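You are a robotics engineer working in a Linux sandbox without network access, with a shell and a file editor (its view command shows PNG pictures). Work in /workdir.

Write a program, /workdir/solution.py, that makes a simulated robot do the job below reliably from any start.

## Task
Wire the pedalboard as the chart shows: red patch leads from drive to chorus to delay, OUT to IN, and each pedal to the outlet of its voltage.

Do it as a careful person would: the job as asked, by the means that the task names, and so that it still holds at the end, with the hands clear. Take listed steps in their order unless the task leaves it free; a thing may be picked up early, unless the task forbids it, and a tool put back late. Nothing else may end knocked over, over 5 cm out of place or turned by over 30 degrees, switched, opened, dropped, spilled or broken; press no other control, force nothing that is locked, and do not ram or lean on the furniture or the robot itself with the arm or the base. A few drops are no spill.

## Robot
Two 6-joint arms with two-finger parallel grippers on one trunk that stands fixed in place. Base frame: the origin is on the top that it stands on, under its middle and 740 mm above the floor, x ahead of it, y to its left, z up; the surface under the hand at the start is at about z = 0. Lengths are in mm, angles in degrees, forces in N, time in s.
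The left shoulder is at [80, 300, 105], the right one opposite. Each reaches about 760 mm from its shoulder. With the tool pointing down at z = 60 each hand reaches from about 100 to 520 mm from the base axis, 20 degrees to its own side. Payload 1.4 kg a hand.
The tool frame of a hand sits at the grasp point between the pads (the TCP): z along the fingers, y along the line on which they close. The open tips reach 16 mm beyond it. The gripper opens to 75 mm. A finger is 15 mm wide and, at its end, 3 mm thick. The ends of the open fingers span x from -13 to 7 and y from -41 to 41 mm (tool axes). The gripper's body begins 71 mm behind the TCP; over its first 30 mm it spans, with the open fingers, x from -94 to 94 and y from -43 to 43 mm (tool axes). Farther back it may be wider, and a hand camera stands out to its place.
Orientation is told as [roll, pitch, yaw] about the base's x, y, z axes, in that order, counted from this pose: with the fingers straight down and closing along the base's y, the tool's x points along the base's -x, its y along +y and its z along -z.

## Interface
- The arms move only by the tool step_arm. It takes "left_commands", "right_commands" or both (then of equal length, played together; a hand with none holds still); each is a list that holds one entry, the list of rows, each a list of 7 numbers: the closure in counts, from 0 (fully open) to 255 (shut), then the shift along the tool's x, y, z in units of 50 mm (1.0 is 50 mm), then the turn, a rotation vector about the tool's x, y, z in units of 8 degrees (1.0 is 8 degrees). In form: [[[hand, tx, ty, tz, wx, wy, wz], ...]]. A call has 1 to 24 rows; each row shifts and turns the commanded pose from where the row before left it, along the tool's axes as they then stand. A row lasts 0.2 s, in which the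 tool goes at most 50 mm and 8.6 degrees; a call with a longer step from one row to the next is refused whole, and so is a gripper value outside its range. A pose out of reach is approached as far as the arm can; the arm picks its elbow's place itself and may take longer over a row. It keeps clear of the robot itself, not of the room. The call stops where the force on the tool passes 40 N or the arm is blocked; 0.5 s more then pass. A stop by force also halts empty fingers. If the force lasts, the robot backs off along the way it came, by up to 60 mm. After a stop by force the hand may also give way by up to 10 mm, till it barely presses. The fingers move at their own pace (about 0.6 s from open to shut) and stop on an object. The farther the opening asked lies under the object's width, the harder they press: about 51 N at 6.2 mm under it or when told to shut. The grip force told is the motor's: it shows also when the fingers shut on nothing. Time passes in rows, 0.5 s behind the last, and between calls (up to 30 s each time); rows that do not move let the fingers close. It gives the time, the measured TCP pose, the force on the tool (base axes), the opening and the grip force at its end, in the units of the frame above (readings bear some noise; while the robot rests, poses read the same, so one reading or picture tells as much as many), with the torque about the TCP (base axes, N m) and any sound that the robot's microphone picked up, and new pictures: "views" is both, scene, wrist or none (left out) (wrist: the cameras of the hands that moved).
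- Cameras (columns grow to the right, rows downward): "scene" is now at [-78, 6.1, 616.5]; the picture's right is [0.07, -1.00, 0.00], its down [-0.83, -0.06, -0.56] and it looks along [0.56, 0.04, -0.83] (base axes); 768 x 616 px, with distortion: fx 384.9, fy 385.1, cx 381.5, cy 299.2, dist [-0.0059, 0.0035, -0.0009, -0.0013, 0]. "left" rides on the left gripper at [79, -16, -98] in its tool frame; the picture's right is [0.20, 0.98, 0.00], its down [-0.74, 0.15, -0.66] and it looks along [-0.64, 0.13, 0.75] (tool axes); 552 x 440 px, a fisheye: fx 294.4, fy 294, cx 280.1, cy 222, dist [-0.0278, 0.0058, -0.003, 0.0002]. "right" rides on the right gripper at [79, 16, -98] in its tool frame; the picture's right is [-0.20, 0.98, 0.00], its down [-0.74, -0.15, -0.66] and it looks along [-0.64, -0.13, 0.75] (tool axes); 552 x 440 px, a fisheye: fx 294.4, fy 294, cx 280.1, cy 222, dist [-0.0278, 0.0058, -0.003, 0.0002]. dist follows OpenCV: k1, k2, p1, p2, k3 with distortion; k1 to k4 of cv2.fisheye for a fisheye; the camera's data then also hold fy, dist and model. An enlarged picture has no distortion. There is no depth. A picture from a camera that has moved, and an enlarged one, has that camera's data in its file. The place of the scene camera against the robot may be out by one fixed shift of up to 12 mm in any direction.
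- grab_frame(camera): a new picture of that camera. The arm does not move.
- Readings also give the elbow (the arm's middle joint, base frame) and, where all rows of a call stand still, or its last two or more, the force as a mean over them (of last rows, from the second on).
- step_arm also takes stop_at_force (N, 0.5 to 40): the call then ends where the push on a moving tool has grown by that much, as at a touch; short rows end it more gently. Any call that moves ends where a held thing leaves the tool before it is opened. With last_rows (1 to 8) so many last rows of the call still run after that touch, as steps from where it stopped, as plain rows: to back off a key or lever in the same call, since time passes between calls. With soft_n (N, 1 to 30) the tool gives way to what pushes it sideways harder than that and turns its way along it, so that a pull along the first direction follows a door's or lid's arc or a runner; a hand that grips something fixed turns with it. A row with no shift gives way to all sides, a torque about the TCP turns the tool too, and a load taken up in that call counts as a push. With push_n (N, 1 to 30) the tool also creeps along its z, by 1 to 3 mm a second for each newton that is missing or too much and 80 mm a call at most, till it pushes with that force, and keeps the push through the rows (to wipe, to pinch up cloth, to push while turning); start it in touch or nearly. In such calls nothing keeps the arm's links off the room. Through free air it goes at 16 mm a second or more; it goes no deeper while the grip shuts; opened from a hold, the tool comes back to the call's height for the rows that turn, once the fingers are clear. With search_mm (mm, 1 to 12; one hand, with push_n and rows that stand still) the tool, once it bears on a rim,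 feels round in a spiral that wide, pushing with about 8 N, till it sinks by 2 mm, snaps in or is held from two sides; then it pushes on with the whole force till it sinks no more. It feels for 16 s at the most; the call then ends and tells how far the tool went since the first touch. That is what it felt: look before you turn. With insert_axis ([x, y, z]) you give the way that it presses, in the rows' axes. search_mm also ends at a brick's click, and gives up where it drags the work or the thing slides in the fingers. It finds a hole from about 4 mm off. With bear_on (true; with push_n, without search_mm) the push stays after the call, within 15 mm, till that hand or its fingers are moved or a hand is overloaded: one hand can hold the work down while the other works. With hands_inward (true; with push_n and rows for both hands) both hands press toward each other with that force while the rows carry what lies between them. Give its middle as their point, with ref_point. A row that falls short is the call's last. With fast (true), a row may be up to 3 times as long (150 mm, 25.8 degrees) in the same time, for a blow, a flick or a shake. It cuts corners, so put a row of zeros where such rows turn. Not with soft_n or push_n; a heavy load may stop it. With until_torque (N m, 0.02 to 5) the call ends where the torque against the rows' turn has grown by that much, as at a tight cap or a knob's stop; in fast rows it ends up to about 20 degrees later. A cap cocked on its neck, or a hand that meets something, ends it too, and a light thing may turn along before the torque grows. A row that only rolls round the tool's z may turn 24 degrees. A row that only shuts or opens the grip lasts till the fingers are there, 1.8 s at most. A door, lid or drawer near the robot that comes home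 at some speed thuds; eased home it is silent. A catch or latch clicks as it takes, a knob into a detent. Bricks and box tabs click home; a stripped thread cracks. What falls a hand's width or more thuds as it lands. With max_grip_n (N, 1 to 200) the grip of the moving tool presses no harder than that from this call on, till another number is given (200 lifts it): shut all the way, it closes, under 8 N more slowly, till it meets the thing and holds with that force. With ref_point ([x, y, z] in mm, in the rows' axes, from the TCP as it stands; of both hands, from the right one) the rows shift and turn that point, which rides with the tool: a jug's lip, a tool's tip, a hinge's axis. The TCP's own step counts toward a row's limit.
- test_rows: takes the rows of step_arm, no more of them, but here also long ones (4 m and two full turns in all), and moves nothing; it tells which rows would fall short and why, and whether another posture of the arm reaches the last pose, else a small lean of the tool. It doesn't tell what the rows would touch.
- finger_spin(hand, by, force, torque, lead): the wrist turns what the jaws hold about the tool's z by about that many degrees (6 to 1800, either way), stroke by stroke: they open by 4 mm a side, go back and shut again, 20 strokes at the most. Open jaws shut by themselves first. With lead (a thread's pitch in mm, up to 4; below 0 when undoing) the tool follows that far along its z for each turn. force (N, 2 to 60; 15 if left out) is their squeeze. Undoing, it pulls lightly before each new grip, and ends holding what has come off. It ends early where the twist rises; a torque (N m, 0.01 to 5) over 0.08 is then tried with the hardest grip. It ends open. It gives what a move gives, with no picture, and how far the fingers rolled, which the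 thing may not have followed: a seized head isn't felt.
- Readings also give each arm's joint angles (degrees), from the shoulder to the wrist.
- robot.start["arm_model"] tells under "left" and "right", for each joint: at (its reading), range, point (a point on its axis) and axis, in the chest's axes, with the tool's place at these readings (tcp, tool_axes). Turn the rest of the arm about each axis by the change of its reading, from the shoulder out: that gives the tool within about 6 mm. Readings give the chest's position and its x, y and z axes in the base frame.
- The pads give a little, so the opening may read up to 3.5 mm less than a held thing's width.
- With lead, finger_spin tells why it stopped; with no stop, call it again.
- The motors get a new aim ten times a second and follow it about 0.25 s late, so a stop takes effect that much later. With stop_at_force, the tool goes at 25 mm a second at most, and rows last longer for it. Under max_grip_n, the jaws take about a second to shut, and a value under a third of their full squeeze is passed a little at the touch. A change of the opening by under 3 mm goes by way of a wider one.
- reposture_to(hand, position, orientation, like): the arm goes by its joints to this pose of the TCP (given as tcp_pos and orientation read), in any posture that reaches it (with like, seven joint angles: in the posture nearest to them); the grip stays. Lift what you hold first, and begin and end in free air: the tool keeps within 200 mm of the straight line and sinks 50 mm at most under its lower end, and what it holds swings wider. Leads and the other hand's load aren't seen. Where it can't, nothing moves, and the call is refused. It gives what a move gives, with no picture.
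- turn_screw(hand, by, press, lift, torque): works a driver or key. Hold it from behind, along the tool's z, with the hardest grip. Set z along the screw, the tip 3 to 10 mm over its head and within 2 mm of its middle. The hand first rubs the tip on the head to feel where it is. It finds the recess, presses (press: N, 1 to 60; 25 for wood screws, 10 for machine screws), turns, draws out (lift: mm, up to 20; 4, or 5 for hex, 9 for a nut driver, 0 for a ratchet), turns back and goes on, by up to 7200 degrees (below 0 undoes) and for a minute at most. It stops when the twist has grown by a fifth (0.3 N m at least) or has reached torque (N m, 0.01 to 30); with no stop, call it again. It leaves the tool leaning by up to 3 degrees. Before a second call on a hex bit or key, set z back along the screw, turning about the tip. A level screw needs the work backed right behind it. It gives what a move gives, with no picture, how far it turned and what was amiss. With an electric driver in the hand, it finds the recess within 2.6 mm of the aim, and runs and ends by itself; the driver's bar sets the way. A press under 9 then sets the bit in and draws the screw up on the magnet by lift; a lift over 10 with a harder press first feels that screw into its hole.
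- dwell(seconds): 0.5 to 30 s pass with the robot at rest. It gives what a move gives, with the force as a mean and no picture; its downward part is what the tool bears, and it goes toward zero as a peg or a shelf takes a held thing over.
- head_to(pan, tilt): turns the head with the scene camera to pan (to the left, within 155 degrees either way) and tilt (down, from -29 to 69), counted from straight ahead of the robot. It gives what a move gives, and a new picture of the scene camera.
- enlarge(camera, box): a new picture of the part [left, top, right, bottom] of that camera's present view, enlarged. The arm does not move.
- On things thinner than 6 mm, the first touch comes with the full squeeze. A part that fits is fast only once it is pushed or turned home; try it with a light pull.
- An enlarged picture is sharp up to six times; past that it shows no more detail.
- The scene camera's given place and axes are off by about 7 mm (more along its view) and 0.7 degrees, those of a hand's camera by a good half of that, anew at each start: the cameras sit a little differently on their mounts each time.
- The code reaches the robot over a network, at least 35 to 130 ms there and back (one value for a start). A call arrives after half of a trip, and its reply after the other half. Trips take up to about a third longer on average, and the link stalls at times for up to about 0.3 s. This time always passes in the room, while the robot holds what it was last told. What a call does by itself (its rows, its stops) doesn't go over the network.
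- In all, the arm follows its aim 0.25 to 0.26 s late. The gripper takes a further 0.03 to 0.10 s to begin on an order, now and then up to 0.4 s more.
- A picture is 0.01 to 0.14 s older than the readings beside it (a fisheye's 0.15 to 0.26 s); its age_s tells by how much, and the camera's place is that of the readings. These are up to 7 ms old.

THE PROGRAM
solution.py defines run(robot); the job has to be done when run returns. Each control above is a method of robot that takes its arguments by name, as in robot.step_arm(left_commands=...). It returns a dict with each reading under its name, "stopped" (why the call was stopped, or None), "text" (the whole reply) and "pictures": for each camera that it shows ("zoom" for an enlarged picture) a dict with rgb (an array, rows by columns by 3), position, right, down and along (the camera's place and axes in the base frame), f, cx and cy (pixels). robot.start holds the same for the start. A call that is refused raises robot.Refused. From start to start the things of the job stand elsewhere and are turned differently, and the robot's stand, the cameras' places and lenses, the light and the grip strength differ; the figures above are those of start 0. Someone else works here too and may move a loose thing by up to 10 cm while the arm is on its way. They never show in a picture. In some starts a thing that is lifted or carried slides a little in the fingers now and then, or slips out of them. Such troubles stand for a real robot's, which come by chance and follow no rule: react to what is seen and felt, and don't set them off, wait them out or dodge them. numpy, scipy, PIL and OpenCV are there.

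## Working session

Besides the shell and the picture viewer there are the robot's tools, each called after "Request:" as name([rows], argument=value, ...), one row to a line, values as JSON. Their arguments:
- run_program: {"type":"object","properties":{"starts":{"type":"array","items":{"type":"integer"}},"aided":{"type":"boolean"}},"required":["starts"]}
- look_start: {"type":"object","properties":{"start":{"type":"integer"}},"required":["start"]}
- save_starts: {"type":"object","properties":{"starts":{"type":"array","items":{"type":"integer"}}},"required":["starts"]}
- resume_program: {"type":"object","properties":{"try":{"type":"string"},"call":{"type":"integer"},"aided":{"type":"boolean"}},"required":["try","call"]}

Start 0 reads:
t: 0.0
left_tcp_pos: [397.4, 294.1, 114.1]
left_orientation: [-0.7, 0.7, 0.1]
left_force: [0.6, 1.0, -2.1]
left_torque: [-0.01, -0.01, 0.02]
left_finger_gap: 75.1
left_finger_force: 0.0
left_joint angles: [0.6, 25.1, 0.0, 76.4, 79.1, 89.3, 0.7]
left_elbow: [193.0, 297.4, 346.4]
right_tcp_pos: [398.3, -294.9, 121.6]
right_orientation: [0.6, 1.2, -0.3]
right_force: [0.0, 0.4, -0.8]
right_torque: [-0.02, 0.0, 0.02]
right_finger_gap: 75.0
right_finger_force: 0.1
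right_joint angles: [0.5, 26.0, 0.0, 73.5, 81.7, 89.4, 0.8]
right_elbow: [198.7, -302.9, 340.9]
chest position: [0.2, -0.2, 105.1]
chest axes: [[1.0, 0.0, 0.0], [0.0, 1.0, 0.0], [0.0, 0.0, 1.0]]
head pan, tilt: [4.2, 56.1]
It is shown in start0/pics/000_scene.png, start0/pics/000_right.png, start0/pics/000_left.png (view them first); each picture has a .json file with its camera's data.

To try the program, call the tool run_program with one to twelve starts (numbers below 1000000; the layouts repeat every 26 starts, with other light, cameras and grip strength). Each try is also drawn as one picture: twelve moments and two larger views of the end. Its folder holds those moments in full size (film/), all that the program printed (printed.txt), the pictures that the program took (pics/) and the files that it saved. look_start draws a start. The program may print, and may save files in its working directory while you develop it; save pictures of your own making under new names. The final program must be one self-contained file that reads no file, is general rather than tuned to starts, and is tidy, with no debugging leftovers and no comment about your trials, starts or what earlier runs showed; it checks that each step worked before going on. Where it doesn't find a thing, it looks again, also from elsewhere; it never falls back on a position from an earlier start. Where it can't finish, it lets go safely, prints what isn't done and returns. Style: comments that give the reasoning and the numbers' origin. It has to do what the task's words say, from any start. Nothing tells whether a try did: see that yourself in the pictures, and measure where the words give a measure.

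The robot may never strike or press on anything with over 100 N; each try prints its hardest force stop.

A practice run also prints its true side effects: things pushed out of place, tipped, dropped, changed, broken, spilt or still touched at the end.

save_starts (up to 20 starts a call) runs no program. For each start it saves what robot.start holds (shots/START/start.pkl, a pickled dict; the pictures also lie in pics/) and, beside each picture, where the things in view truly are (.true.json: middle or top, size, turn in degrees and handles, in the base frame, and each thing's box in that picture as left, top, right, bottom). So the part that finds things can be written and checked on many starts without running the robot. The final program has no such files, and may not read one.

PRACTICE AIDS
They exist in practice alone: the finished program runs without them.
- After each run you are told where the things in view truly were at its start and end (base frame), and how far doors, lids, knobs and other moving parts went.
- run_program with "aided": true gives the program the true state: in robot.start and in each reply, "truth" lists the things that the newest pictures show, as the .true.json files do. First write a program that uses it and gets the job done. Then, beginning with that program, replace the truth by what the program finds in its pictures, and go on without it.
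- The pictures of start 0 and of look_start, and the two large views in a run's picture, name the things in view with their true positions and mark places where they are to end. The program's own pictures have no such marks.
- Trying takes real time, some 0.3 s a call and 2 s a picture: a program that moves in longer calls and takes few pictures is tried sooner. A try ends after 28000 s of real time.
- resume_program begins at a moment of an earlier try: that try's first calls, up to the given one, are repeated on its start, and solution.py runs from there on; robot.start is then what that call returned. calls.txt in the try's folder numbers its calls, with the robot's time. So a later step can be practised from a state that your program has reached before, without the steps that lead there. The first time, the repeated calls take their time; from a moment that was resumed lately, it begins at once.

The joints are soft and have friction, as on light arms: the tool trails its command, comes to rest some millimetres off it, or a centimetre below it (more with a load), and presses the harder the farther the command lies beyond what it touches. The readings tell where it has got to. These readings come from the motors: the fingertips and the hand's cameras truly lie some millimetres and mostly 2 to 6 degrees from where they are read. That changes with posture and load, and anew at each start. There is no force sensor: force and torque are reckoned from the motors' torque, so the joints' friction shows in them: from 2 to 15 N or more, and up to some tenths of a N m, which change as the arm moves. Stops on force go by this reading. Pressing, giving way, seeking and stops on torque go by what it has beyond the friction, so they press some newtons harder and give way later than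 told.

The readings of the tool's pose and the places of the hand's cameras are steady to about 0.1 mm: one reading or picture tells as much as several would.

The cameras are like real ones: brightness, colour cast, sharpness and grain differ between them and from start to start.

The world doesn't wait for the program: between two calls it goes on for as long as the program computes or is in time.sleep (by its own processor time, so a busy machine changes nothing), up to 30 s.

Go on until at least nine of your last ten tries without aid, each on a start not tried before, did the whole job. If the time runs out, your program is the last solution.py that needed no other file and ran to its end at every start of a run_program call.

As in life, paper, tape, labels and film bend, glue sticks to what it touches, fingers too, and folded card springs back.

```bash
cd /workdir; ls -laR . | head -50; cat start0/pics/*.json; nproc; free -g; python3 -c "import sys, cv2, numpy, scipy; print(sys.version, cv2.__version__, numpy.__version__, scipy.__version__)"; pip list 2>/dev/null
```

```text
.:
total 16
drwxr-xr-x  4 agent agent 4096 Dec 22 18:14 .
drwxr-xr-x 22 root  root  4096 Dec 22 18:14 ..
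drwxr-xr-x  2 agent agent 4096 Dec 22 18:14 pics
drwxr-xr-x  3 agent agent 4096 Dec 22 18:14 start0

./pics:
total 8
drwxr-xr-x 2 agent agent 4096 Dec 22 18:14 .
drwxr-xr-x 4 agent agent 4096 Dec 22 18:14 ..

./start0:
total 12
drwxr-xr-x 3 agent agent 4096 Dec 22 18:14 .
drwxr-xr-x 4 agent agent 4096 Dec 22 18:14 ..
drwxr-xr-x 2 agent agent 4096 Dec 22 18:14 pics

./start0/pics:
total 1256
drwxr-xr-x 2 agent agent   4096 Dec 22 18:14 .
drwxr-xr-x 3 agent agent   4096 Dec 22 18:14 ..
-rw-r--r-- 1 agent agent    272 Jan  1  1970 000_left.json
-rw-r--r-- 1 agent agent 324799 Jan  1  1970 000_left.png
-rw-r--r-- 1 agent agent    273 Jan  1  1970 000_right.json
-rw-r--r-- 1 agent agent 304593 Jan  1  1970 000_right.png
-rw-r--r-- 1 agent agent    271 Jan  1  1970 000_scene.json
-rw-r--r-- 1 agent agent 629911 Jan  1  1970 000_scene.png
{"position": [319.8, 279.6, 214.2], "right": [-0.2056, 0.9786, -0.0099], "down": [0.7459, 0.1633, 0.6457], "along": [0.6336, 0.1254, -0.7635], "f": 294.4, "cx": 280.1, "cy": 222.0, "fy": 294.0, "dist": [-0.0278, 0.0058, -0.003, 0.0002], "model": "fisheye", "age_s": 0.249}{"position": [321.4, -279.6, 220.4], "right": [0.2077, 0.9782, 0.0053], "down": [0.7517, -0.1631, 0.6389], "along": [0.6259, -0.1287, -0.7692], "f": 294.4, "cx": 280.1, "cy": 222.0, "fy": 294.0, "dist": [-0.0278, 0.0058, -0.003, 0.0002], "model": "fisheye", "age_s": 0.178}{"position": [-78.0, 6.1, 616.5], "right": [0.0739, -0.9973, 0.0], "down": [-0.8278, -0.0613, -0.5577], "along": [0.5562, 0.0412, -0.83], "f": 384.9, "cx": 381.5, "cy": 299.2, "fy": 385.1, "dist": [-0.0059, 0.0035, -0.0009, -0.0013, 0], "model": "radial", "age_s": 0.088}2
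               total        used        free      shared  buff/cache   available
Mem:               3           0           3           0           0           3
Swap:              0           0           0
3.13.15 (main, Aug  5 2026, 12:25:43) [GCC 15.3.0] 4.12.0 2.3.5 1.16.1
```

View /workdir/start0/pics/000_scene.png

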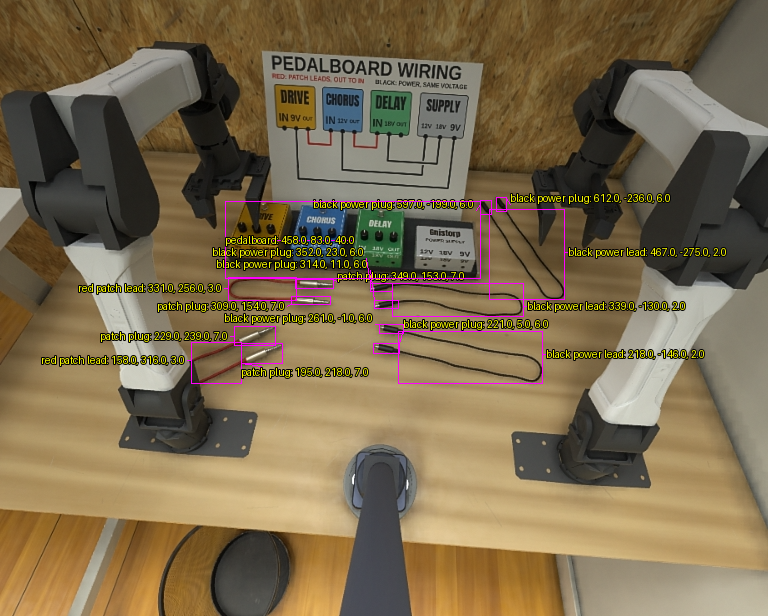

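View /workdir/start0/pics/000_left.png

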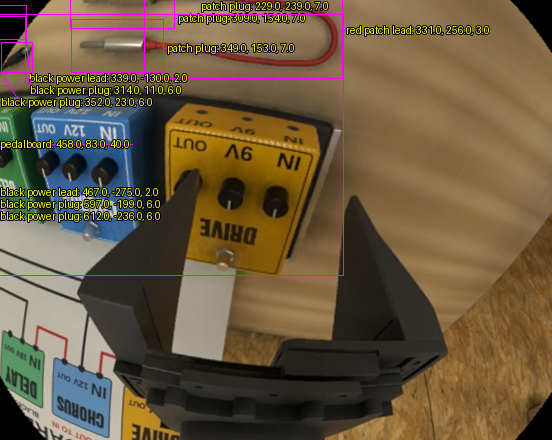

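View /workdir/start0/pics/000_right.png

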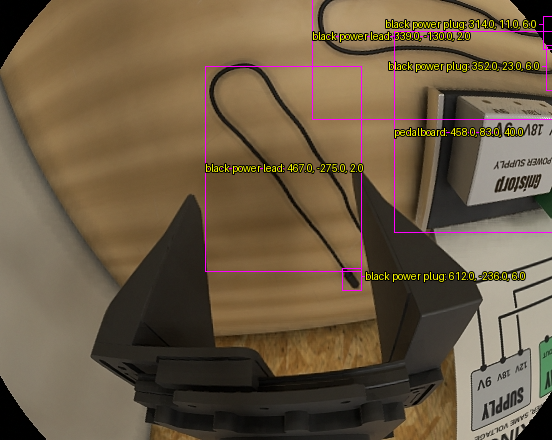

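Request:
save_starts(starts=[0,1,2,3,4,5,6,7,8,9,10,11,12])

```text
shots/0: start.pkl, pics/000_scene.true.json, pics/000_right.true.json, pics/000_left.true.json
shots/1: start.pkl, pics/000_scene.true.json, pics/000_right.true.json, pics/000_left.true.json
shots/2: start.pkl, pics/000_scene.true.json, pics/000_right.true.json, pics/000_left.true.json
shots/3: start.pkl, pics/000_scene.true.json, pics/000_right.true.json, pics/000_left.true.json
shots/4: start.pkl, pics/000_scene.true.json, pics/000_right.true.json, pics/000_left.true.json
shots/5: start.pkl, pics/000_scene.true.json, pics/000_right.true.json, pics/000_left.true.json
shots/6: start.pkl, pics/000_scene.true.json, pics/000_right.true.json, pics/000_left.true.json
shots/7: start.pkl, pics/000_scene.true.json, pics/000_right.true.json, pics/000_left.true.json
shots/8: start.pkl, pics/000_scene.true.json, pics/000_right.true.json, pics/000_left.true.json
shots/9: start.pkl, pics/000_scene.true.json, pics/000_right.true.json, pics/000_left.true.json
shots/10: start.pkl, pics/000_scene.true.json, pics/000_right.true.json, pics/000_left.true.json
shots/11: start.pkl, pics/000_scene.true.json, pics/000_right.true.json, pics/000_left.true.json
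shots/12: start.pkl, pics/000_scene.true.json, pics/000_right.true.json, pics/000_left.true.json
```

```bash
cd /workdir; ls -R shots/0; cat shots/0/pics/000_scene.true.json; echo; python3 -c "
import pickle
d=pickle.load(open('shots/0/start.pkl','rb'))
for k,v in d.items():
    if k=='pictures':
        for c,p in v.items():
            print(c,{a:(b if a!='rgb' else b.shape) for a,b in p.items()})
    else: print(k,repr(v))
"
```

```text
shots/0:
pics
start.pkl

shots/0/pics:
000_left.json
000_left.png
000_left.true.json
000_right.json
000_right.png
000_right.true.json
000_scene.json
000_scene.png
000_scene.true.json
{"time_s": 0.0, "things": [{"name": "red patch lead", "centre": [158.0, 316.0, 3.0], "corners": [[140.0, 367.0, 2.0], [115.0, 351.0, 2.0], [176.0, 248.0, 7.0], [210.0, 269.0, 7.0]], "top_z": 7.0, "box": [191, 342, 241, 383]}, {"name": "patch plug", "centre": [229.0, 239.0, 7.0], "size": [14.0, 14.0, 74.0], "yaw": -14.0, "tilt": 90, "foot_top_z": [0.0, 14.0], "box": [234, 326, 275, 345]}, {"name": "patch plug", "centre": [195.0, 218.0, 7.0], "size": [14.0, 14.0, 74.0], "yaw": -22.0, "tilt": 90, "foot_top_z": [0.0, 14.0], "box": [241, 343, 282, 363]}, {"name": "red patch lead", "centre": [331.0, 256.0, 3.0], "corners": [[344.0, 309.0, 2.0], [314.0, 309.0, 2.0], [310.0, 189.0, 7.0], [350.0, 188.0, 7.0]], "top_z": 7.0, "box": [228, 277, 296, 300]}, {"name": "patch plug", "centre": [349.0, 153.0, 7.0], "size": [14.0, 14.0, 74.0], "yaw": -47.0, "tilt": 90, "foot_top_z": [0.0, 14.0], "box": [295, 279, 333, 288]}, {"name": "patch plug", "centre": [309.0, 154.0, 7.0], "size": [14.0, 14.0, 74.0], "yaw": -55.0, "tilt": 90, "foot_top_z": [0.0, 14.0], "box": [291, 296, 330, 304]}, {"name": "black power lead", "centre": [218.0, -146.0, 2.0], "corners": [[218.0, -16.0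, 5.0], [185.0, -255.0, 2.0], [216.0, -261.0, 2.0], [257.0, -22.0, 5.0]], "top_z": 5.0, "box": [398, 331, 542, 383]}, {"name": "black power plug", "centre": [221.0, 5.0, 6.0], "size": [11.0, 11.0, 46.0], "yaw": -1.0, "tilt": 90, "foot_top_z": [0.0, 11.0], "box": [373, 343, 399, 353]}, {"name": "black power plug", "centre": [261.0, -1.0, 6.0], "size": [11.0, 11.0, 46.0], "yaw": 2.0, "tilt": 90, "foot_top_z": [0.0, 11.0], "box": [379, 324, 403, 333]}, {"name": "black power lead", "centre": [339.0, -130.0, 2.0], "corners": [[320.0, -9.0, 5.0], [318.0, -243.0, 2.0], [350.0, -242.0, 2.0], [358.0, 3.0, 5.0]], "top_z": 5.0, "box": [392, 283, 523, 316]}, {"name": "black power plug", "centre": [314.0, 11.0, 6.0], "size": [11.0, 11.0, 46.0], "yaw": 24.0, "tilt": 90, "foot_top_z": [0.0, 11.0], "box": [374, 300, 398, 308]}, {"name": "black power plug", "centre": [352.0, 23.0, 6.0], "size": [11.0, 11.0, 46.0], "yaw": 24.0, "tilt": 90, "foot_top_z": [0.0, 11.0], "box": [370, 283, 392, 291]}, {"name": "black power lead", "centre": [467.0, -275.0, 2.0], "corners": [[578.0, -207.0, 5.0], [357.0, -305.0, 2.0], [368.0, -335.0, 2.0], [593.0, -244.0, 5.0]], "top_z": 5.0, "box": [489, 209, 564, 299]}, {"name": "black power plug", "centre": [597.0, -199.0, 6.0], "size": [11.0, 11.0, 46.0], "yaw": -60.0, "tilt": 90, "foot_top_z": [0.0, 11.0], "box": [480, 200, 491, 214]}, {"name": "black power plug", "centre": [612.0, -236.0, 6.0], "size": [11.0, 11.0, 46.0], "yaw": -56.0, "tilt": 90, "foot_top_z": [0.0, 11.0], "box": [496, 197, 506, 211]}, {"name": "pedalboard", "centre": [458.0, 83.0, 40.0], "size": [502.0, 142.0, 79.0], "yaw": -90.0, "tilt": 0, "foot_top_z": [0.0, 79.0], "box": [225, 201, 480, 278]}]}
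stopped None
text 't: 0.0\nleft_tcp_pos: [397.4, 294.1, 114.1]\nleft_orientation: [-0.7, 0.7, 0.1]\nleft_force: [0.6, 1.0, -2.1]\nleft_torque: [-0.01, -0.01, 0.02]\nleft_finger_gap: 75.1\nleft_finger_force: 0.0\nleft_joint angles: [0.6, 25.1, 0.0, 76.4, 79.1, 89.3, 0.7]\nleft_elbow: [193.0, 297.4, 346.4]\nright_tcp_pos: [398.3, -294.9, 121.6]\nright_orientation: [0.6, 1.2, -0.3]\nright_force: [0.0, 0.4, -0.8]\nright_torque: [-0.02, 0.0, 0.02]\nright_finger_gap: 75.0\nright_finger_force: 0.1\nright_joint angles: [0.5, 26.0, 0.0, 73.5, 81.7, 89.4, 0.8]\nright_elbow: [198.7, -302.9, 340.9]\nchest position: [0.2, -0.2, 105.1]\nchest axes: [[1.0, 0.0, 0.0], [0.0, 1.0, 0.0], [0.0, 0.0, 1.0]]\nhead pan, tilt: [4.2, 56.1]'
t 0.0
left_tcp_pos [397.4, 294.1, 114.1]
left_orientation [-0.7, 0.7, 0.1]
left_force [0.6, 1.0, -2.1]
left_torque [-0.01, -0.01, 0.02]
left_finger_gap 75.1
left_finger_force 0.0
left_joint angles [0.6, 25.1, 0.0, 76.4, 79.1, 89.3, 0.7]
left_elbow [193.0, 297.4, 346.4]
right_tcp_pos [398.3, -294.9, 121.6]
right_orientation [0.6, 1.2, -0.3]
right_force [0.0, 0.4, -0.8]
right_torque [-0.02, 0.0, 0.02]
right_finger_gap 75.0
right_finger_force 0.1
right_joint angles [0.5, 26.0, 0.0, 73.5, 81.7, 89.4, 0.8]
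right_elbow [198.7, -302.9, 340.9]
chest position [0.2, -0.2, 105.1]
chest axes [[1.0, 0.0, 0.0], [0.0, 1.0, 0.0], [0.0, 0.0, 1.0]]
head pan, tilt [4.2, 56.1]
scene {'position': array([-78. ,   6.1, 616.5]), 'right': array([ 0.0739, -0.9973,  0.    ]), 'down': array([-0.8278, -0.0613, -0.5577]), 'along': array([ 0.5562,  0.0412, -0.83  ]), 'f': 384.9, 'cx': 381.5, 'cy': 299.2, 'fy': 385.1, 'dist': array([-0.0059,  0.0035, -0.0009, -0.0013,  0.    ]), 'model': 'radial', 'age_s': 0.088, 'rgb': (616, 768, 3)}
right {'position': array([ 321.4, -279.6,  220.4]), 'right': array([0.2077, 0.9782, 0.0053]), 'down': array([ 0.7517, -0.1631,  0.6389]), 'along': array([ 0.6259, -0.1287, -0.7692]), 'f': 294.4, 'cx': 280.1, 'cy': 222.0, 'fy': 294.0, 'dist': array([-0.0278,  0.0058, -0.003 ,  0.0002]), 'model': 'fisheye', 'age_s': 0.178, 'rgb': (440, 552, 3)}
left {'position': array([319.8, 279.6, 214.2]), 'right': array([-0.2056,  0.9786, -0.0099]), 'down': array([0.7459, 0.1633, 0.6457]), 'along': array([ 0.6336,  0.1254, -0.7635]), 'f': 294.4, 'cx': 280.1, 'cy': 222.0, 'fy': 294.0, 'dist': array([-0.0278,  0.0058, -0.003 ,  0.0002]), 'model': 'fisheye', 'age_s': 0.249, 'rgb': (440, 552, 3)}
arm_model {'left': {'at': [0.56, 25.13, 0.0, 76.38, 79.14, 89.29, 0.69], 'range': [[-148.0, 173.0], [-88.0, 118.0], [0.0, 0.0], [2.0, 175.0], [-88.0, 88.0], [2.0, 178.0], [-118.0, 118.0]], 'point': [[60.0, 300.0, -40.9], [80.0, 299.8, 0.0], [80.0, 299.8, 0.0], [192.1, 298.7, 239.0], [444.2, 296.2, 248.9], [482.8, 295.9, 174.5], [442.9, 295.8, 139.6]], 'axis': [[0.0, 0.0, -1.0], [0.0098, 1.0, 0.0], [0.0, 0.0, 0.0], [0.0098, 1.0, 0.0], [0.0098, 1.0, 0.0], [0.9999, -0.0098, -0.0114], [0.0115, 0.0122, 0.9999]], 'slides': [False, False, False, False, False, False, False], 'tcp': [397.4, 294.1, 9.2], 'tool_axes':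 [[-0.9999, -0.0022, 0.0115], [-0.0024, 0.9999, -0.0122], [-0.0115, -0.0122, -0.9999]]}, 'right': {'at': [0.47, 26.0, 0.0, 73.47, 81.71, 89.4, 0.76], 'range': [[-148.0, 173.0], [-88.0, 118.0], [0.0, 0.0], [2.0, 175.0], [-88.0, 88.0], [2.0, 178.0], [-118.0, 118.0]], 'point': [[60.0, -300.0, -40.9], [80.0, -299.8, 0.0], [80.0, -299.8, 0.0], [195.7, -298.9, 237.3], [447.3, -296.8, 256.1], [485.2, -296.5, 181.3], [445.0, -296.5, 146.9]], 'axis': [[0.0, 0.0, 1.0], [-0.0082, 1.0, 0.0], [0.0, 0.0, 0.0], [-0.0082, 1.0, 0.0], [-0.0082, 1.0, 0.0], [-0.9998, -0.0082, 0.0208], [-0.0208, 0.0104, -0.9997]], 'slides': [False, False, False, False, False, False, False], 'tcp': [398.3, -294.9, 16.8], 'tool_axes': [[-0.9998, 0.005, 0.0209], [0.0052, 0.9999, 0.0103], [-0.0208, 0.0104, -0.9997]]}}
```

```bash
cd /workdir; mkdir -p v; python3 -c "
import pickle, cv2, numpy as np
ims=[]
for s in range(12):
    d=pickle.load(open(f'shots/{s}/start.pkl','rb'))
    im=d['pictures']['scene']['rgb'][:,:,::-1].copy()
    cv2.putText(im,str(s),(10,30),0,1,(0,255,255),2)
    ims.append(im[:500])
    print(s,d['head pan, tilt'],d['pictures']['scene']['position'],d['left_tcp_pos'],d['right_tcp_pos'])
for k in range(3):
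    cv2.imwrite(f'v/m{k}.png',np.vstack([np.hstack(ims[4*k:4*k+2]),np.hstack(ims[4*k+2:4*k+4])]))
"
```

```text
0 [4.2, 56.1] [-78.    6.1 616.5] [397.4, 294.1, 114.1] [398.3, -294.9, 121.6]
1 [-2.9, 57.9] [-80.4  -4.  613.9] [397.5, 294.5, 114.7] [397.8, -294.6, 122.3]
2 [-9.6, 50.7] [-72.1 -14.8 624.5] [398.4, 294.1, 110.2] [398.7, -295.0, 122.0]
3 [-6.8, 47.4] [-67.7 -11.  629.8] [398.2, 294.2, 115.2] [397.8, -294.2, 122.8]
4 [-2.8, 59.4] [-82.5  -3.7 611.9] [397.5, 294.6, 107.2] [398.2, -295.0, 122.8]
5 [-1.3, 54.7] [-75.9  -2.  618.6] [398.8, 294.5, 111.7] [397.9, -294.3, 122.1]
6 [6.0, 56.4] [-78.7   8.5 616. ] [398.0, 293.9, 113.9] [397.9, -294.9, 121.6]
7 [6.8, 56.0] [-78.3   9.8 616.6] [397.2, 294.2, 120.7] [399.1, -294.6, 126.3]
8 [21.3, 53.0] [-79.6  31.4 621.1] [397.2, 294.0, 113.2] [398.0, -294.9, 122.4]
9 [-7.6, 65.5] [-92.2  -9.1 604.1] [397.4, 294.8, 114.4] [398.6, -294.7, 121.8]
10 [5.5, 49.5] [-69.9   8.6 626.4] [397.2, 294.4, 116.3] [397.7, -294.9, 122.5]
11 [-2.6, 56.7] [-78.7  -3.6 615.7] [397.4, 294.3, 114.3] [398.0, -295.4, 122.0]
```

View /workdir/v/m0.png

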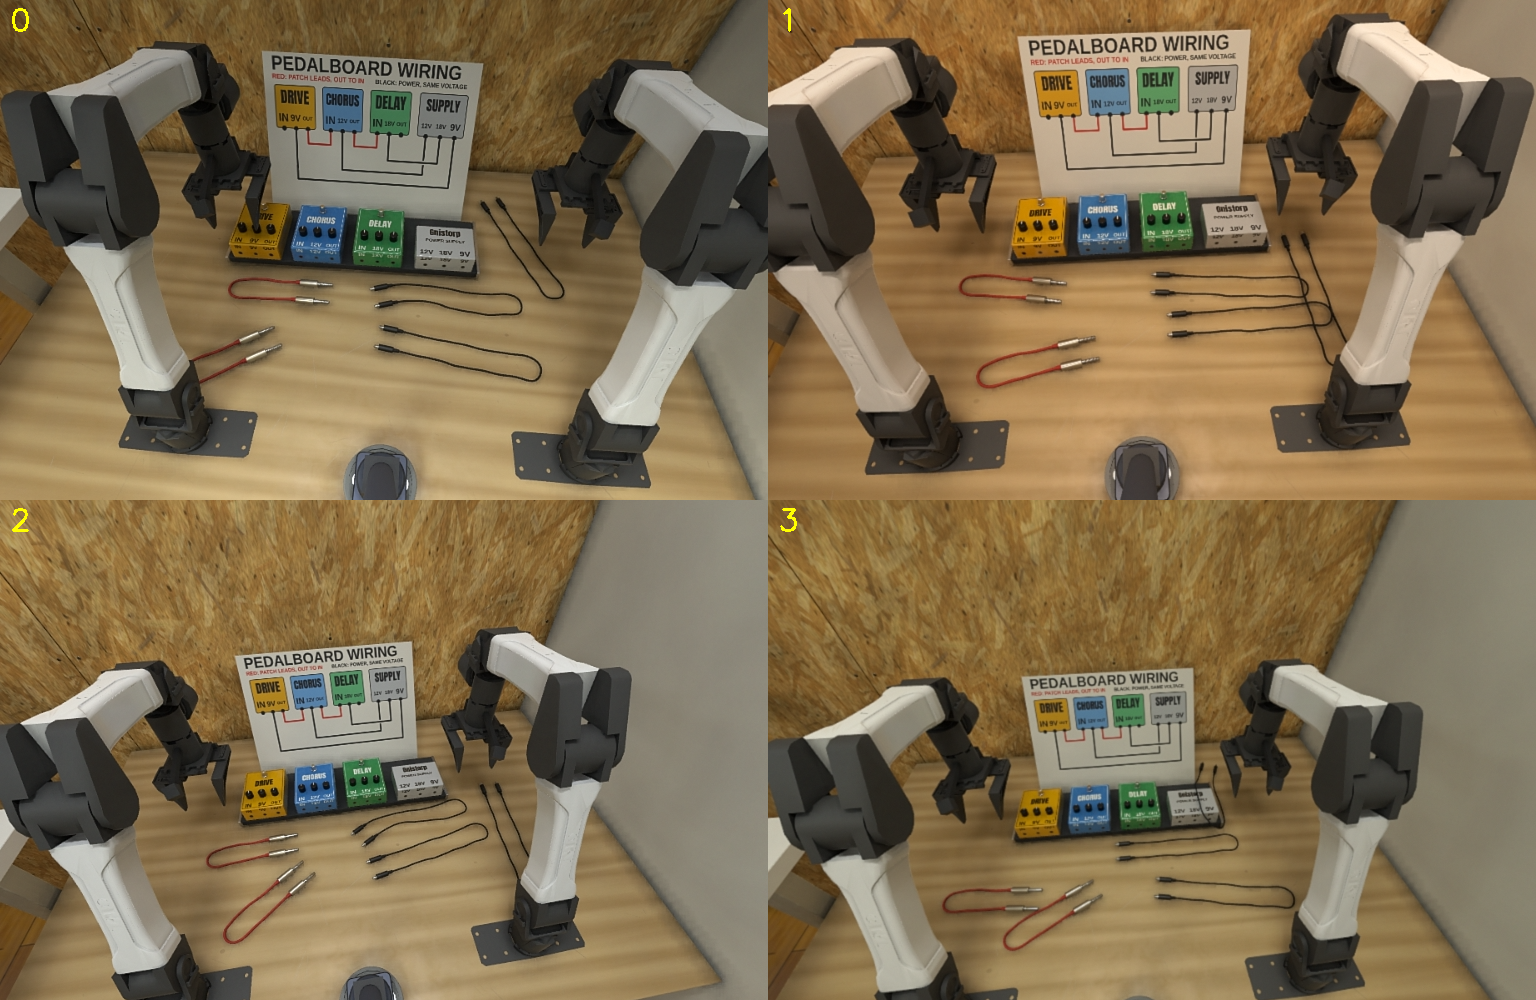

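View /workdir/v/m1.png

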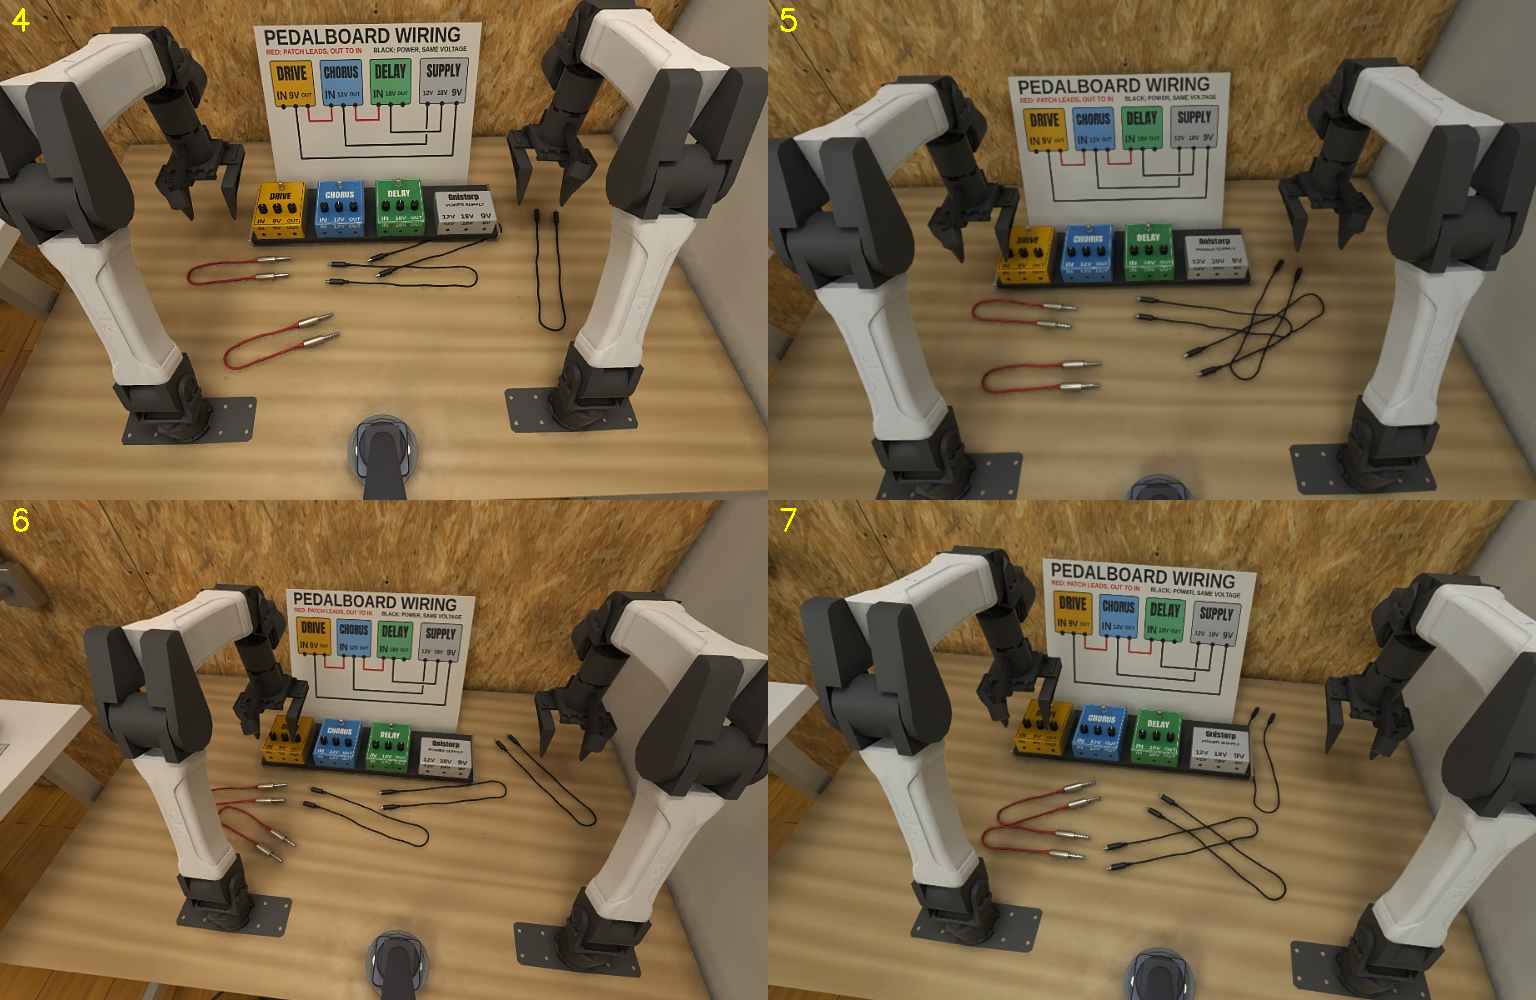

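View /workdir/v/m2.png

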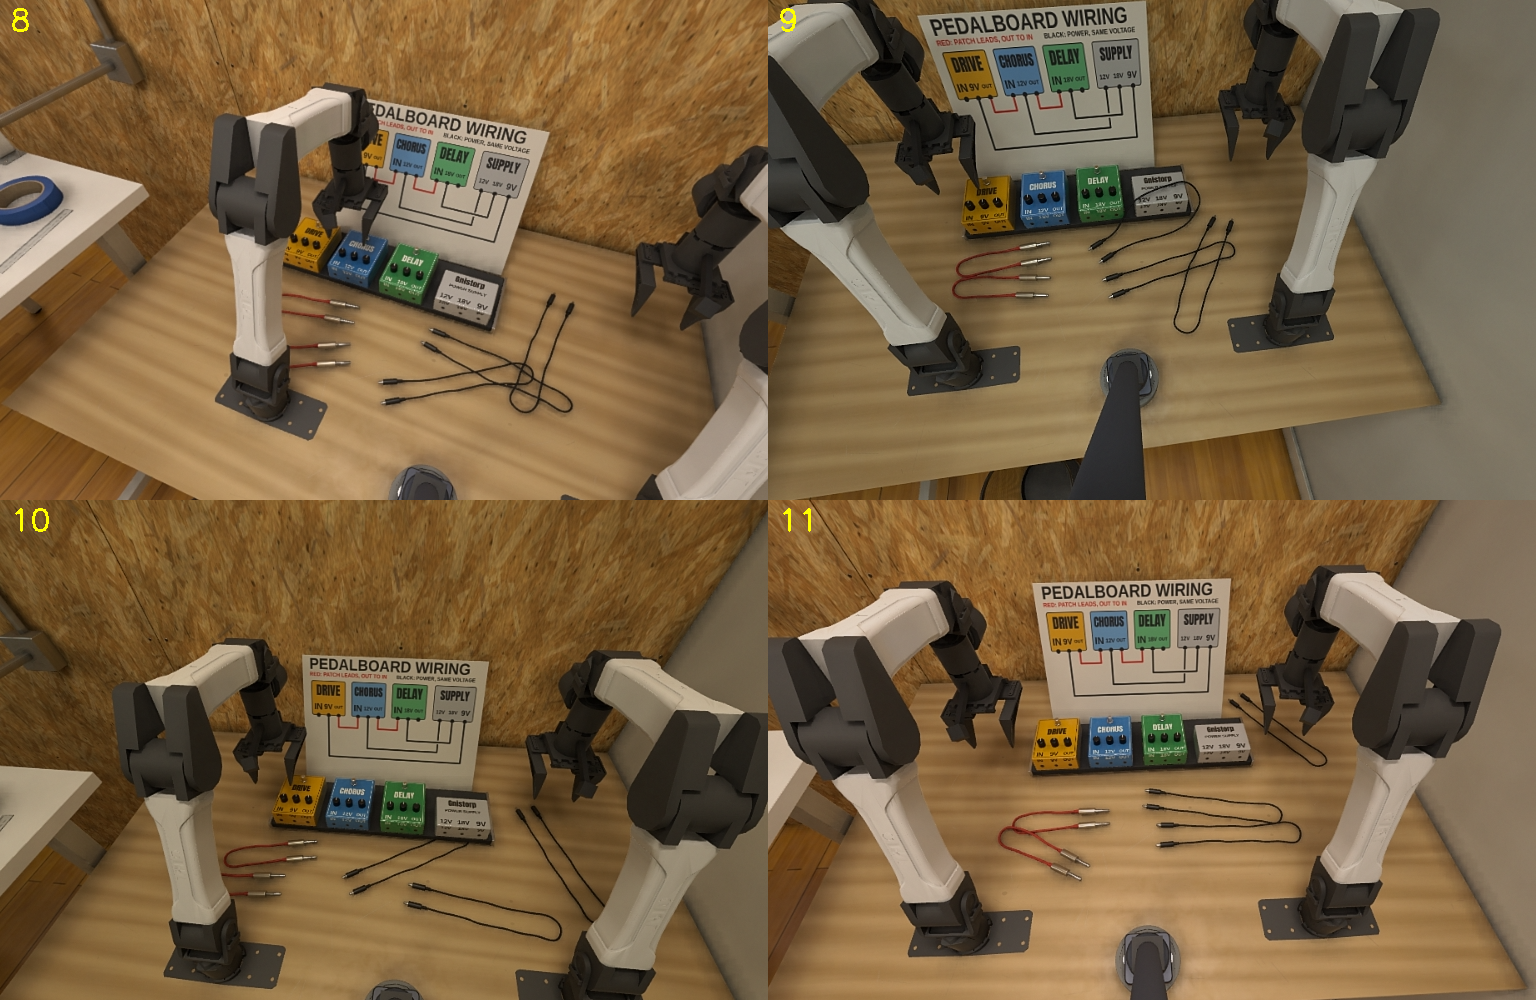

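Request:
save_starts(starts=[13,14,15,16,17,18,19,20,21,22,23,24,25,26,27,28])

```text
shots/13: start.pkl, pics/000_scene.true.json, pics/000_right.true.json, pics/000_left.true.json
shots/14: start.pkl, pics/000_scene.true.json, pics/000_right.true.json, pics/000_left.true.json
shots/15: start.pkl, pics/000_scene.true.json, pics/000_right.true.json, pics/000_left.true.json
shots/16: start.pkl, pics/000_scene.true.json, pics/000_right.true.json, pics/000_left.true.json
shots/17: start.pkl, pics/000_scene.true.json, pics/000_right.true.json, pics/000_left.true.json
shots/18: start.pkl, pics/000_scene.true.json, pics/000_right.true.json, pics/000_left.true.json
shots/19: start.pkl, pics/000_scene.true.json, pics/000_right.true.json, pics/000_left.true.json
shots/20: start.pkl, pics/000_scene.true.json, pics/000_right.true.json, pics/000_left.true.json
shots/21: start.pkl, pics/000_scene.true.json, pics/000_right.true.json, pics/000_left.true.json
shots/22: start.pkl, pics/000_scene.true.json, pics/000_right.true.json, pics/000_left.true.json
shots/23: start.pkl, pics/000_scene.true.json, pics/000_right.true.json, pics/000_left.true.json
shots/24: start.pkl, pics/000_scene.true.json, pics/000_right.true.json, pics/000_left.true.json
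shots/25: start.pkl, pics/000_scene.true.json, pics/000_right.true.json, pics/000_left.true.json
shots/26: start.pkl, pics/000_scene.true.json, pics/000_right.true.json, pics/000_left.true.json
shots/27: start.pkl, pics/000_scene.true.json, pics/000_right.true.json, pics/000_left.true.json
shots/28: start.pkl, pics/000_scene.true.json, pics/000_right.true.json, pics/000_left.true.json
```

```bash
cd /workdir; mkdir -p v; python3 -c "
import pickle, cv2, numpy as np, json
ims=[]
for s in range(12,28):
    d=pickle.load(open(f'shots/{s}/start.pkl','rb'))
    im=d['pictures']['scene']['rgb'][:,:,::-1].copy()
    cv2.putText(im,str(s),(10,30),0,1,(0,255,255),2)
    ims.append(im[:500])
for k in range(4):
    cv2.imwrite(f'v/m{k}.png',np.vstack([np.hstack(ims[4*k:4*k+2]),np.hstack(ims[4*k+2:4*k+4])]))
for s in range(29):
    t=json.load(open(f'shots/{s}/pics/000_scene.true.json'))['things']
    b=[x for x in t if x['name']=='pedalboard'][0]
    print(s,b['centre'],b['yaw'],b['size'],[tuple(int(v) for v in x['centre']) for x in t if 'plug' in x['name']], set(x['name'] for x in t)-{'pedalboard','patch plug','black power plug','red patch lead','black power lead'})
"
```

```text
0 [458.0, 83.0, 40.0] -90.0 [502.0, 142.0, 79.0] [(229, 239, 7), (195, 218, 7), (349, 153, 7), (309, 154, 7), (221, 5, 6), (261, -1, 6), (314, 11, 6), (352, 23, 6), (597, -199, 6), (612, -236, 6)] set()
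1 [463.0, -12.0, 40.0] -89.0 [502.0, 142.0, 79.0] [(220, 107, 7), (181, 100, 7), (348, 163, 7), (308, 170, 7), (226, -73, 6), (266, -75, 5), (313, -48, 6), (352, -52, 6), (420, -300, 6), (422, -340, 6)] set()
2 [471.0, 3.0, 40.0] -90.0 [502.0, 142.0, 79.0] [(263, 139, 7), (231, 114, 7), (355, 157, 7), (315, 155, 7), (226, -54, 6), (265, -46, 6), (314, -39, 6), (348, -18, 6), (417, -348, 6), (415, -388, 6)] set()
3 [465.0, 8.0, 40.0] -91.0 [502.0, 142.0, 79.0] [(275, 214, 7), (235, 219, 7), (265, 105, 7), (229, 87, 7), (227, -74, 6), (266, -82, 6), (329, 2, 6), (369, 1, 6), (616, -242, 6), (600, -279, 6)] set()
4 [471.0, 3.0, 40.0] -90.0 [502.0, 142.0, 79.0] [(228, 117, 7), (190, 105, 7), (365, 207, 7), (326, 205, 7), (310, 78, 6), (350, 76, 6), (327, -16, 6), (364, -1, 6), (465, -342, 6), (457, -381, 6)] set()
5 [471.0, 53.0, 40.0] -90.0 [502.0, 142.0, 79.0] [(237, 127, 7), (197, 127, 7), (358, 177, 7), (318, 183, 7), (218, -93, 6), (255, -72, 5), (330, 12, 5), (370, 8, 5), (449, -262, 5), (425, -296, 5)] set()
6 [463.0, 105.0, 40.0] -91.0 [502.0, 142.0, 79.0] [(214, 254, 7), (179, 272, 7), (340, 316, 7), (301, 308, 7), (300, 216, 6), (339, 208, 6), (311, 42, 6), (350, 50, 6), (520, -216, 6), (543, -249, 6)] set()
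7 [471.0, 103.0, 40.0] -90.0 [502.0, 142.0, 79.0] [(233, 187, 7), (193, 188, 7), (342, 199, 7), (306, 182, 7), (183, 90, 5), (221, 103, 5), (300, 39, 6), (333, 17, 6), (603, -163, 6), (588, -199, 6)] set()
8 [416.0, 204.0, 40.0] -91.0 [502.0, 142.0, 79.0] [(204, 246, 7), (167, 230, 7), (301, 267, 7), (262, 262, 7), (139, 96, 5), (172, 112, 5), (269, 63, 5), (306, 56, 5), (473, -148, 5), (462, -188, 5)] set()
9 [415.0, 71.0, 40.0] -90.0 [502.0, 142.0, 79.0] [(234, 176, 7), (195, 181, 7), (312, 177, 7), (272, 174, 7), (176, 5, 5), (215, 14, 5), (264, 21, 5), (298, 41, 6), (324, -218, 6), (307, -256, 6)] set()
10 [413.0, 60.0, 40.0] -90.0 [502.0, 142.0, 79.0] [(225, 277, 7), (186, 274, 7), (311, 229, 7), (271, 222, 7), (190, -26, 6), (230, -33, 6), (212, 84, 6), (247, 105, 6), (435, -265, 6), (448, -303, 6)] set()
11 [463.0, -3.0, 40.0] -89.0 [502.0, 142.0, 79.0] [(188, 135, 7), (162, 150, 7), (292, 105, 7), (259, 104, 7), (210, -46, 5), (253, -49, 5), (297, -22, 6), (336, -28, 6), (605, -251, 6), (628, -284, 6)] set()
12 [471.0, 53.0, 40.0] -90.0 [502.0, 142.0, 79.0] [(243, 200, 7), (204, 207, 9), (361, 210, 7), (323, 204, 7), (231, -34, 6), (274, -16, 6), (268, 102, 5), (309, 89, 5), (489, -277, 6), (511, -310, 6)] set()
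13 [463.0, 43.0, 40.0] -91.0 [502.0, 142.0, 79.0] [(219, 109, 7), (181, 122, 7), (340, 199, 7), (301, 208, 7), (271, 119, 6), (309, 105, 6), (276, -73, 6), (317, -75, 5), (498, -244, 6), (501, -284, 6)] set()
14 [462.0, 10.0, 40.0] -90.0 [502.0, 142.0, 79.0] [(180, 51, 7), (142, 64, 7), (332, 166, 7), (296, 149, 7), (214, -85, 6), (253, -91, 6), (283, 32, 6), (321, 43, 6), (407, -351, 6), (407, -392, 6)] set()
15 [471.0, 3.0, 40.0] -90.0 [502.0, 142.0, 79.0] [(281, 76, 7), (241, 75, 7), (362, 156, 7), (323, 165, 7), (216, -17, 6), (253, -3, 6), (303, -117, 6), (339, -99, 6), (589, -287, 6), (610, -321, 6)] set()
16 [462.0, -11.0, 40.0] -89.0 [502.0, 142.0, 79.0] [(234, 115, 7), (201, 93, 7), (351, 179, 7), (311, 186, 7), (220, 13, 5), (258, 22, 5), (312, 41, 6), (351, 53, 6), (439, -329, 6), (417, -363, 6)] set()
17 [409.0, 50.0, 40.0] -89.0 [502.0, 142.0, 79.0] [(209, 194, 7), (169, 194, 7), (296, 187, 7), (258, 175, 7), (163, 11, 6), (201, 26, 6), (239, 78, 5), (279, 75, 5), (516, -256, 6), (514, -296, 6)] set()
18 [466.0, 127.0, 40.0] -91.0 [502.0, 142.0, 79.0] [(226, 239, 7), (191, 220, 7), (333, 211, 7), (296, 227, 7), (183, 122, 5), (218, 141, 5), (288, 54, 6), (326, 48, 6), (574, -189, 6), (561, -226, 6)] set()
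19 [413.0, -24.0, 40.0] -91.0 [502.0, 142.0, 79.0] [(247, 211, 7), (207, 213, 7), (214, 49, 7), (174, 45, 7), (176, -49, 5), (213, -36, 5), (273, 53, 6), (306, 30, 6), (492, -373, 6), (470, -406, 6)] set()
20 [461.0, -2.0, 40.0] -90.0 [502.0, 142.0, 79.0] [(269, 225, 7), (229, 225, 7), (323, 99, 7), (286, 84, 7), (229, -45, 6), (271, -48, 6), (304, -22, 5), (343, -33, 5), (455, -296, 6), (469, -334, 6)] set()
21 [466.0, -7.0, 40.0] -89.0 [502.0, 142.0, 79.0] [(235, 174, 7), (203, 150, 7), (354, 173, 7), (315, 164, 7), (208, 19, 6), (248, 11, 6), (319, -21, 6), (359, -22, 6), (483, -356, 6), (508, -387, 6)] set()
22 [460.0, 143.0, 40.0] -90.0 [502.0, 142.0, 79.0] [(271, 293, 7), (235, 275, 7), (360, 297, 7), (320, 299, 7), (190, 146, 6), (228, 160, 6), (298, 194, 6), (336, 207, 6), (600, -145, 6), (585, -182, 6)] set()
23 [457.0, 74.0, 40.0] -90.0 [502.0, 142.0, 79.0] [(229, 173, 7), (193, 156, 7), (346, 141, 7), (308, 153, 7), (228, 2, 6), (267, -6, 6), (307, -3, 6), (346, 5, 6), (452, -210, 6), (464, -249, 6)] set()
24 [460.0, 60.0, 40.0] -89.0 [502.0, 142.0, 79.0] [(254, 218, 7), (215, 229, 7), (338, 177, 7), (298, 178, 7), (320, 100, 5), (360, 92, 5), (276, 18, 6), (314, -4, 6), (562, -227, 5), (550, -271, 5)] set()
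25 [460.0, -6.0, 40.0] -90.0 [502.0, 142.0, 79.0] [(237, 126, 7), (198, 133, 7), (347, 213, 7), (308, 202, 7), (289, 113, 6), (328, 121, 6), (321, -13, 6), (361, -13, 6), (400, -312, 6), (403, -352, 6)] set()
26 [458.0, 83.0, 40.0] -90.0 [502.0, 142.0, 79.0] [(229, 239, 7), (195, 218, 7), (349, 153, 7), (309, 154, 7), (221, 5, 6), (261, -1, 6), (314, 11, 6), (352, 23, 6), (597, -199, 6), (612, -236, 6)] set()
27 [463.0, -12.0, 40.0] -89.0 [502.0, 142.0, 79.0] [(220, 107, 7), (181, 100, 7), (348, 163, 7), (308, 170, 7), (226, -73, 6), (266, -75, 5), (313, -48, 6), (352, -52, 6), (420, -300, 6), (422, -340, 6)] set()
28 [471.0, 3.0, 40.0] -90.0 [502.0, 142.0, 79.0] [(263, 139, 7), (231, 114, 7), (355, 157, 7), (315, 155, 7), (226, -54, 6), (265, -46, 6), (314, -39, 6), (348, -18, 6), (417, -348, 6), (415, -388, 6)] set()
```

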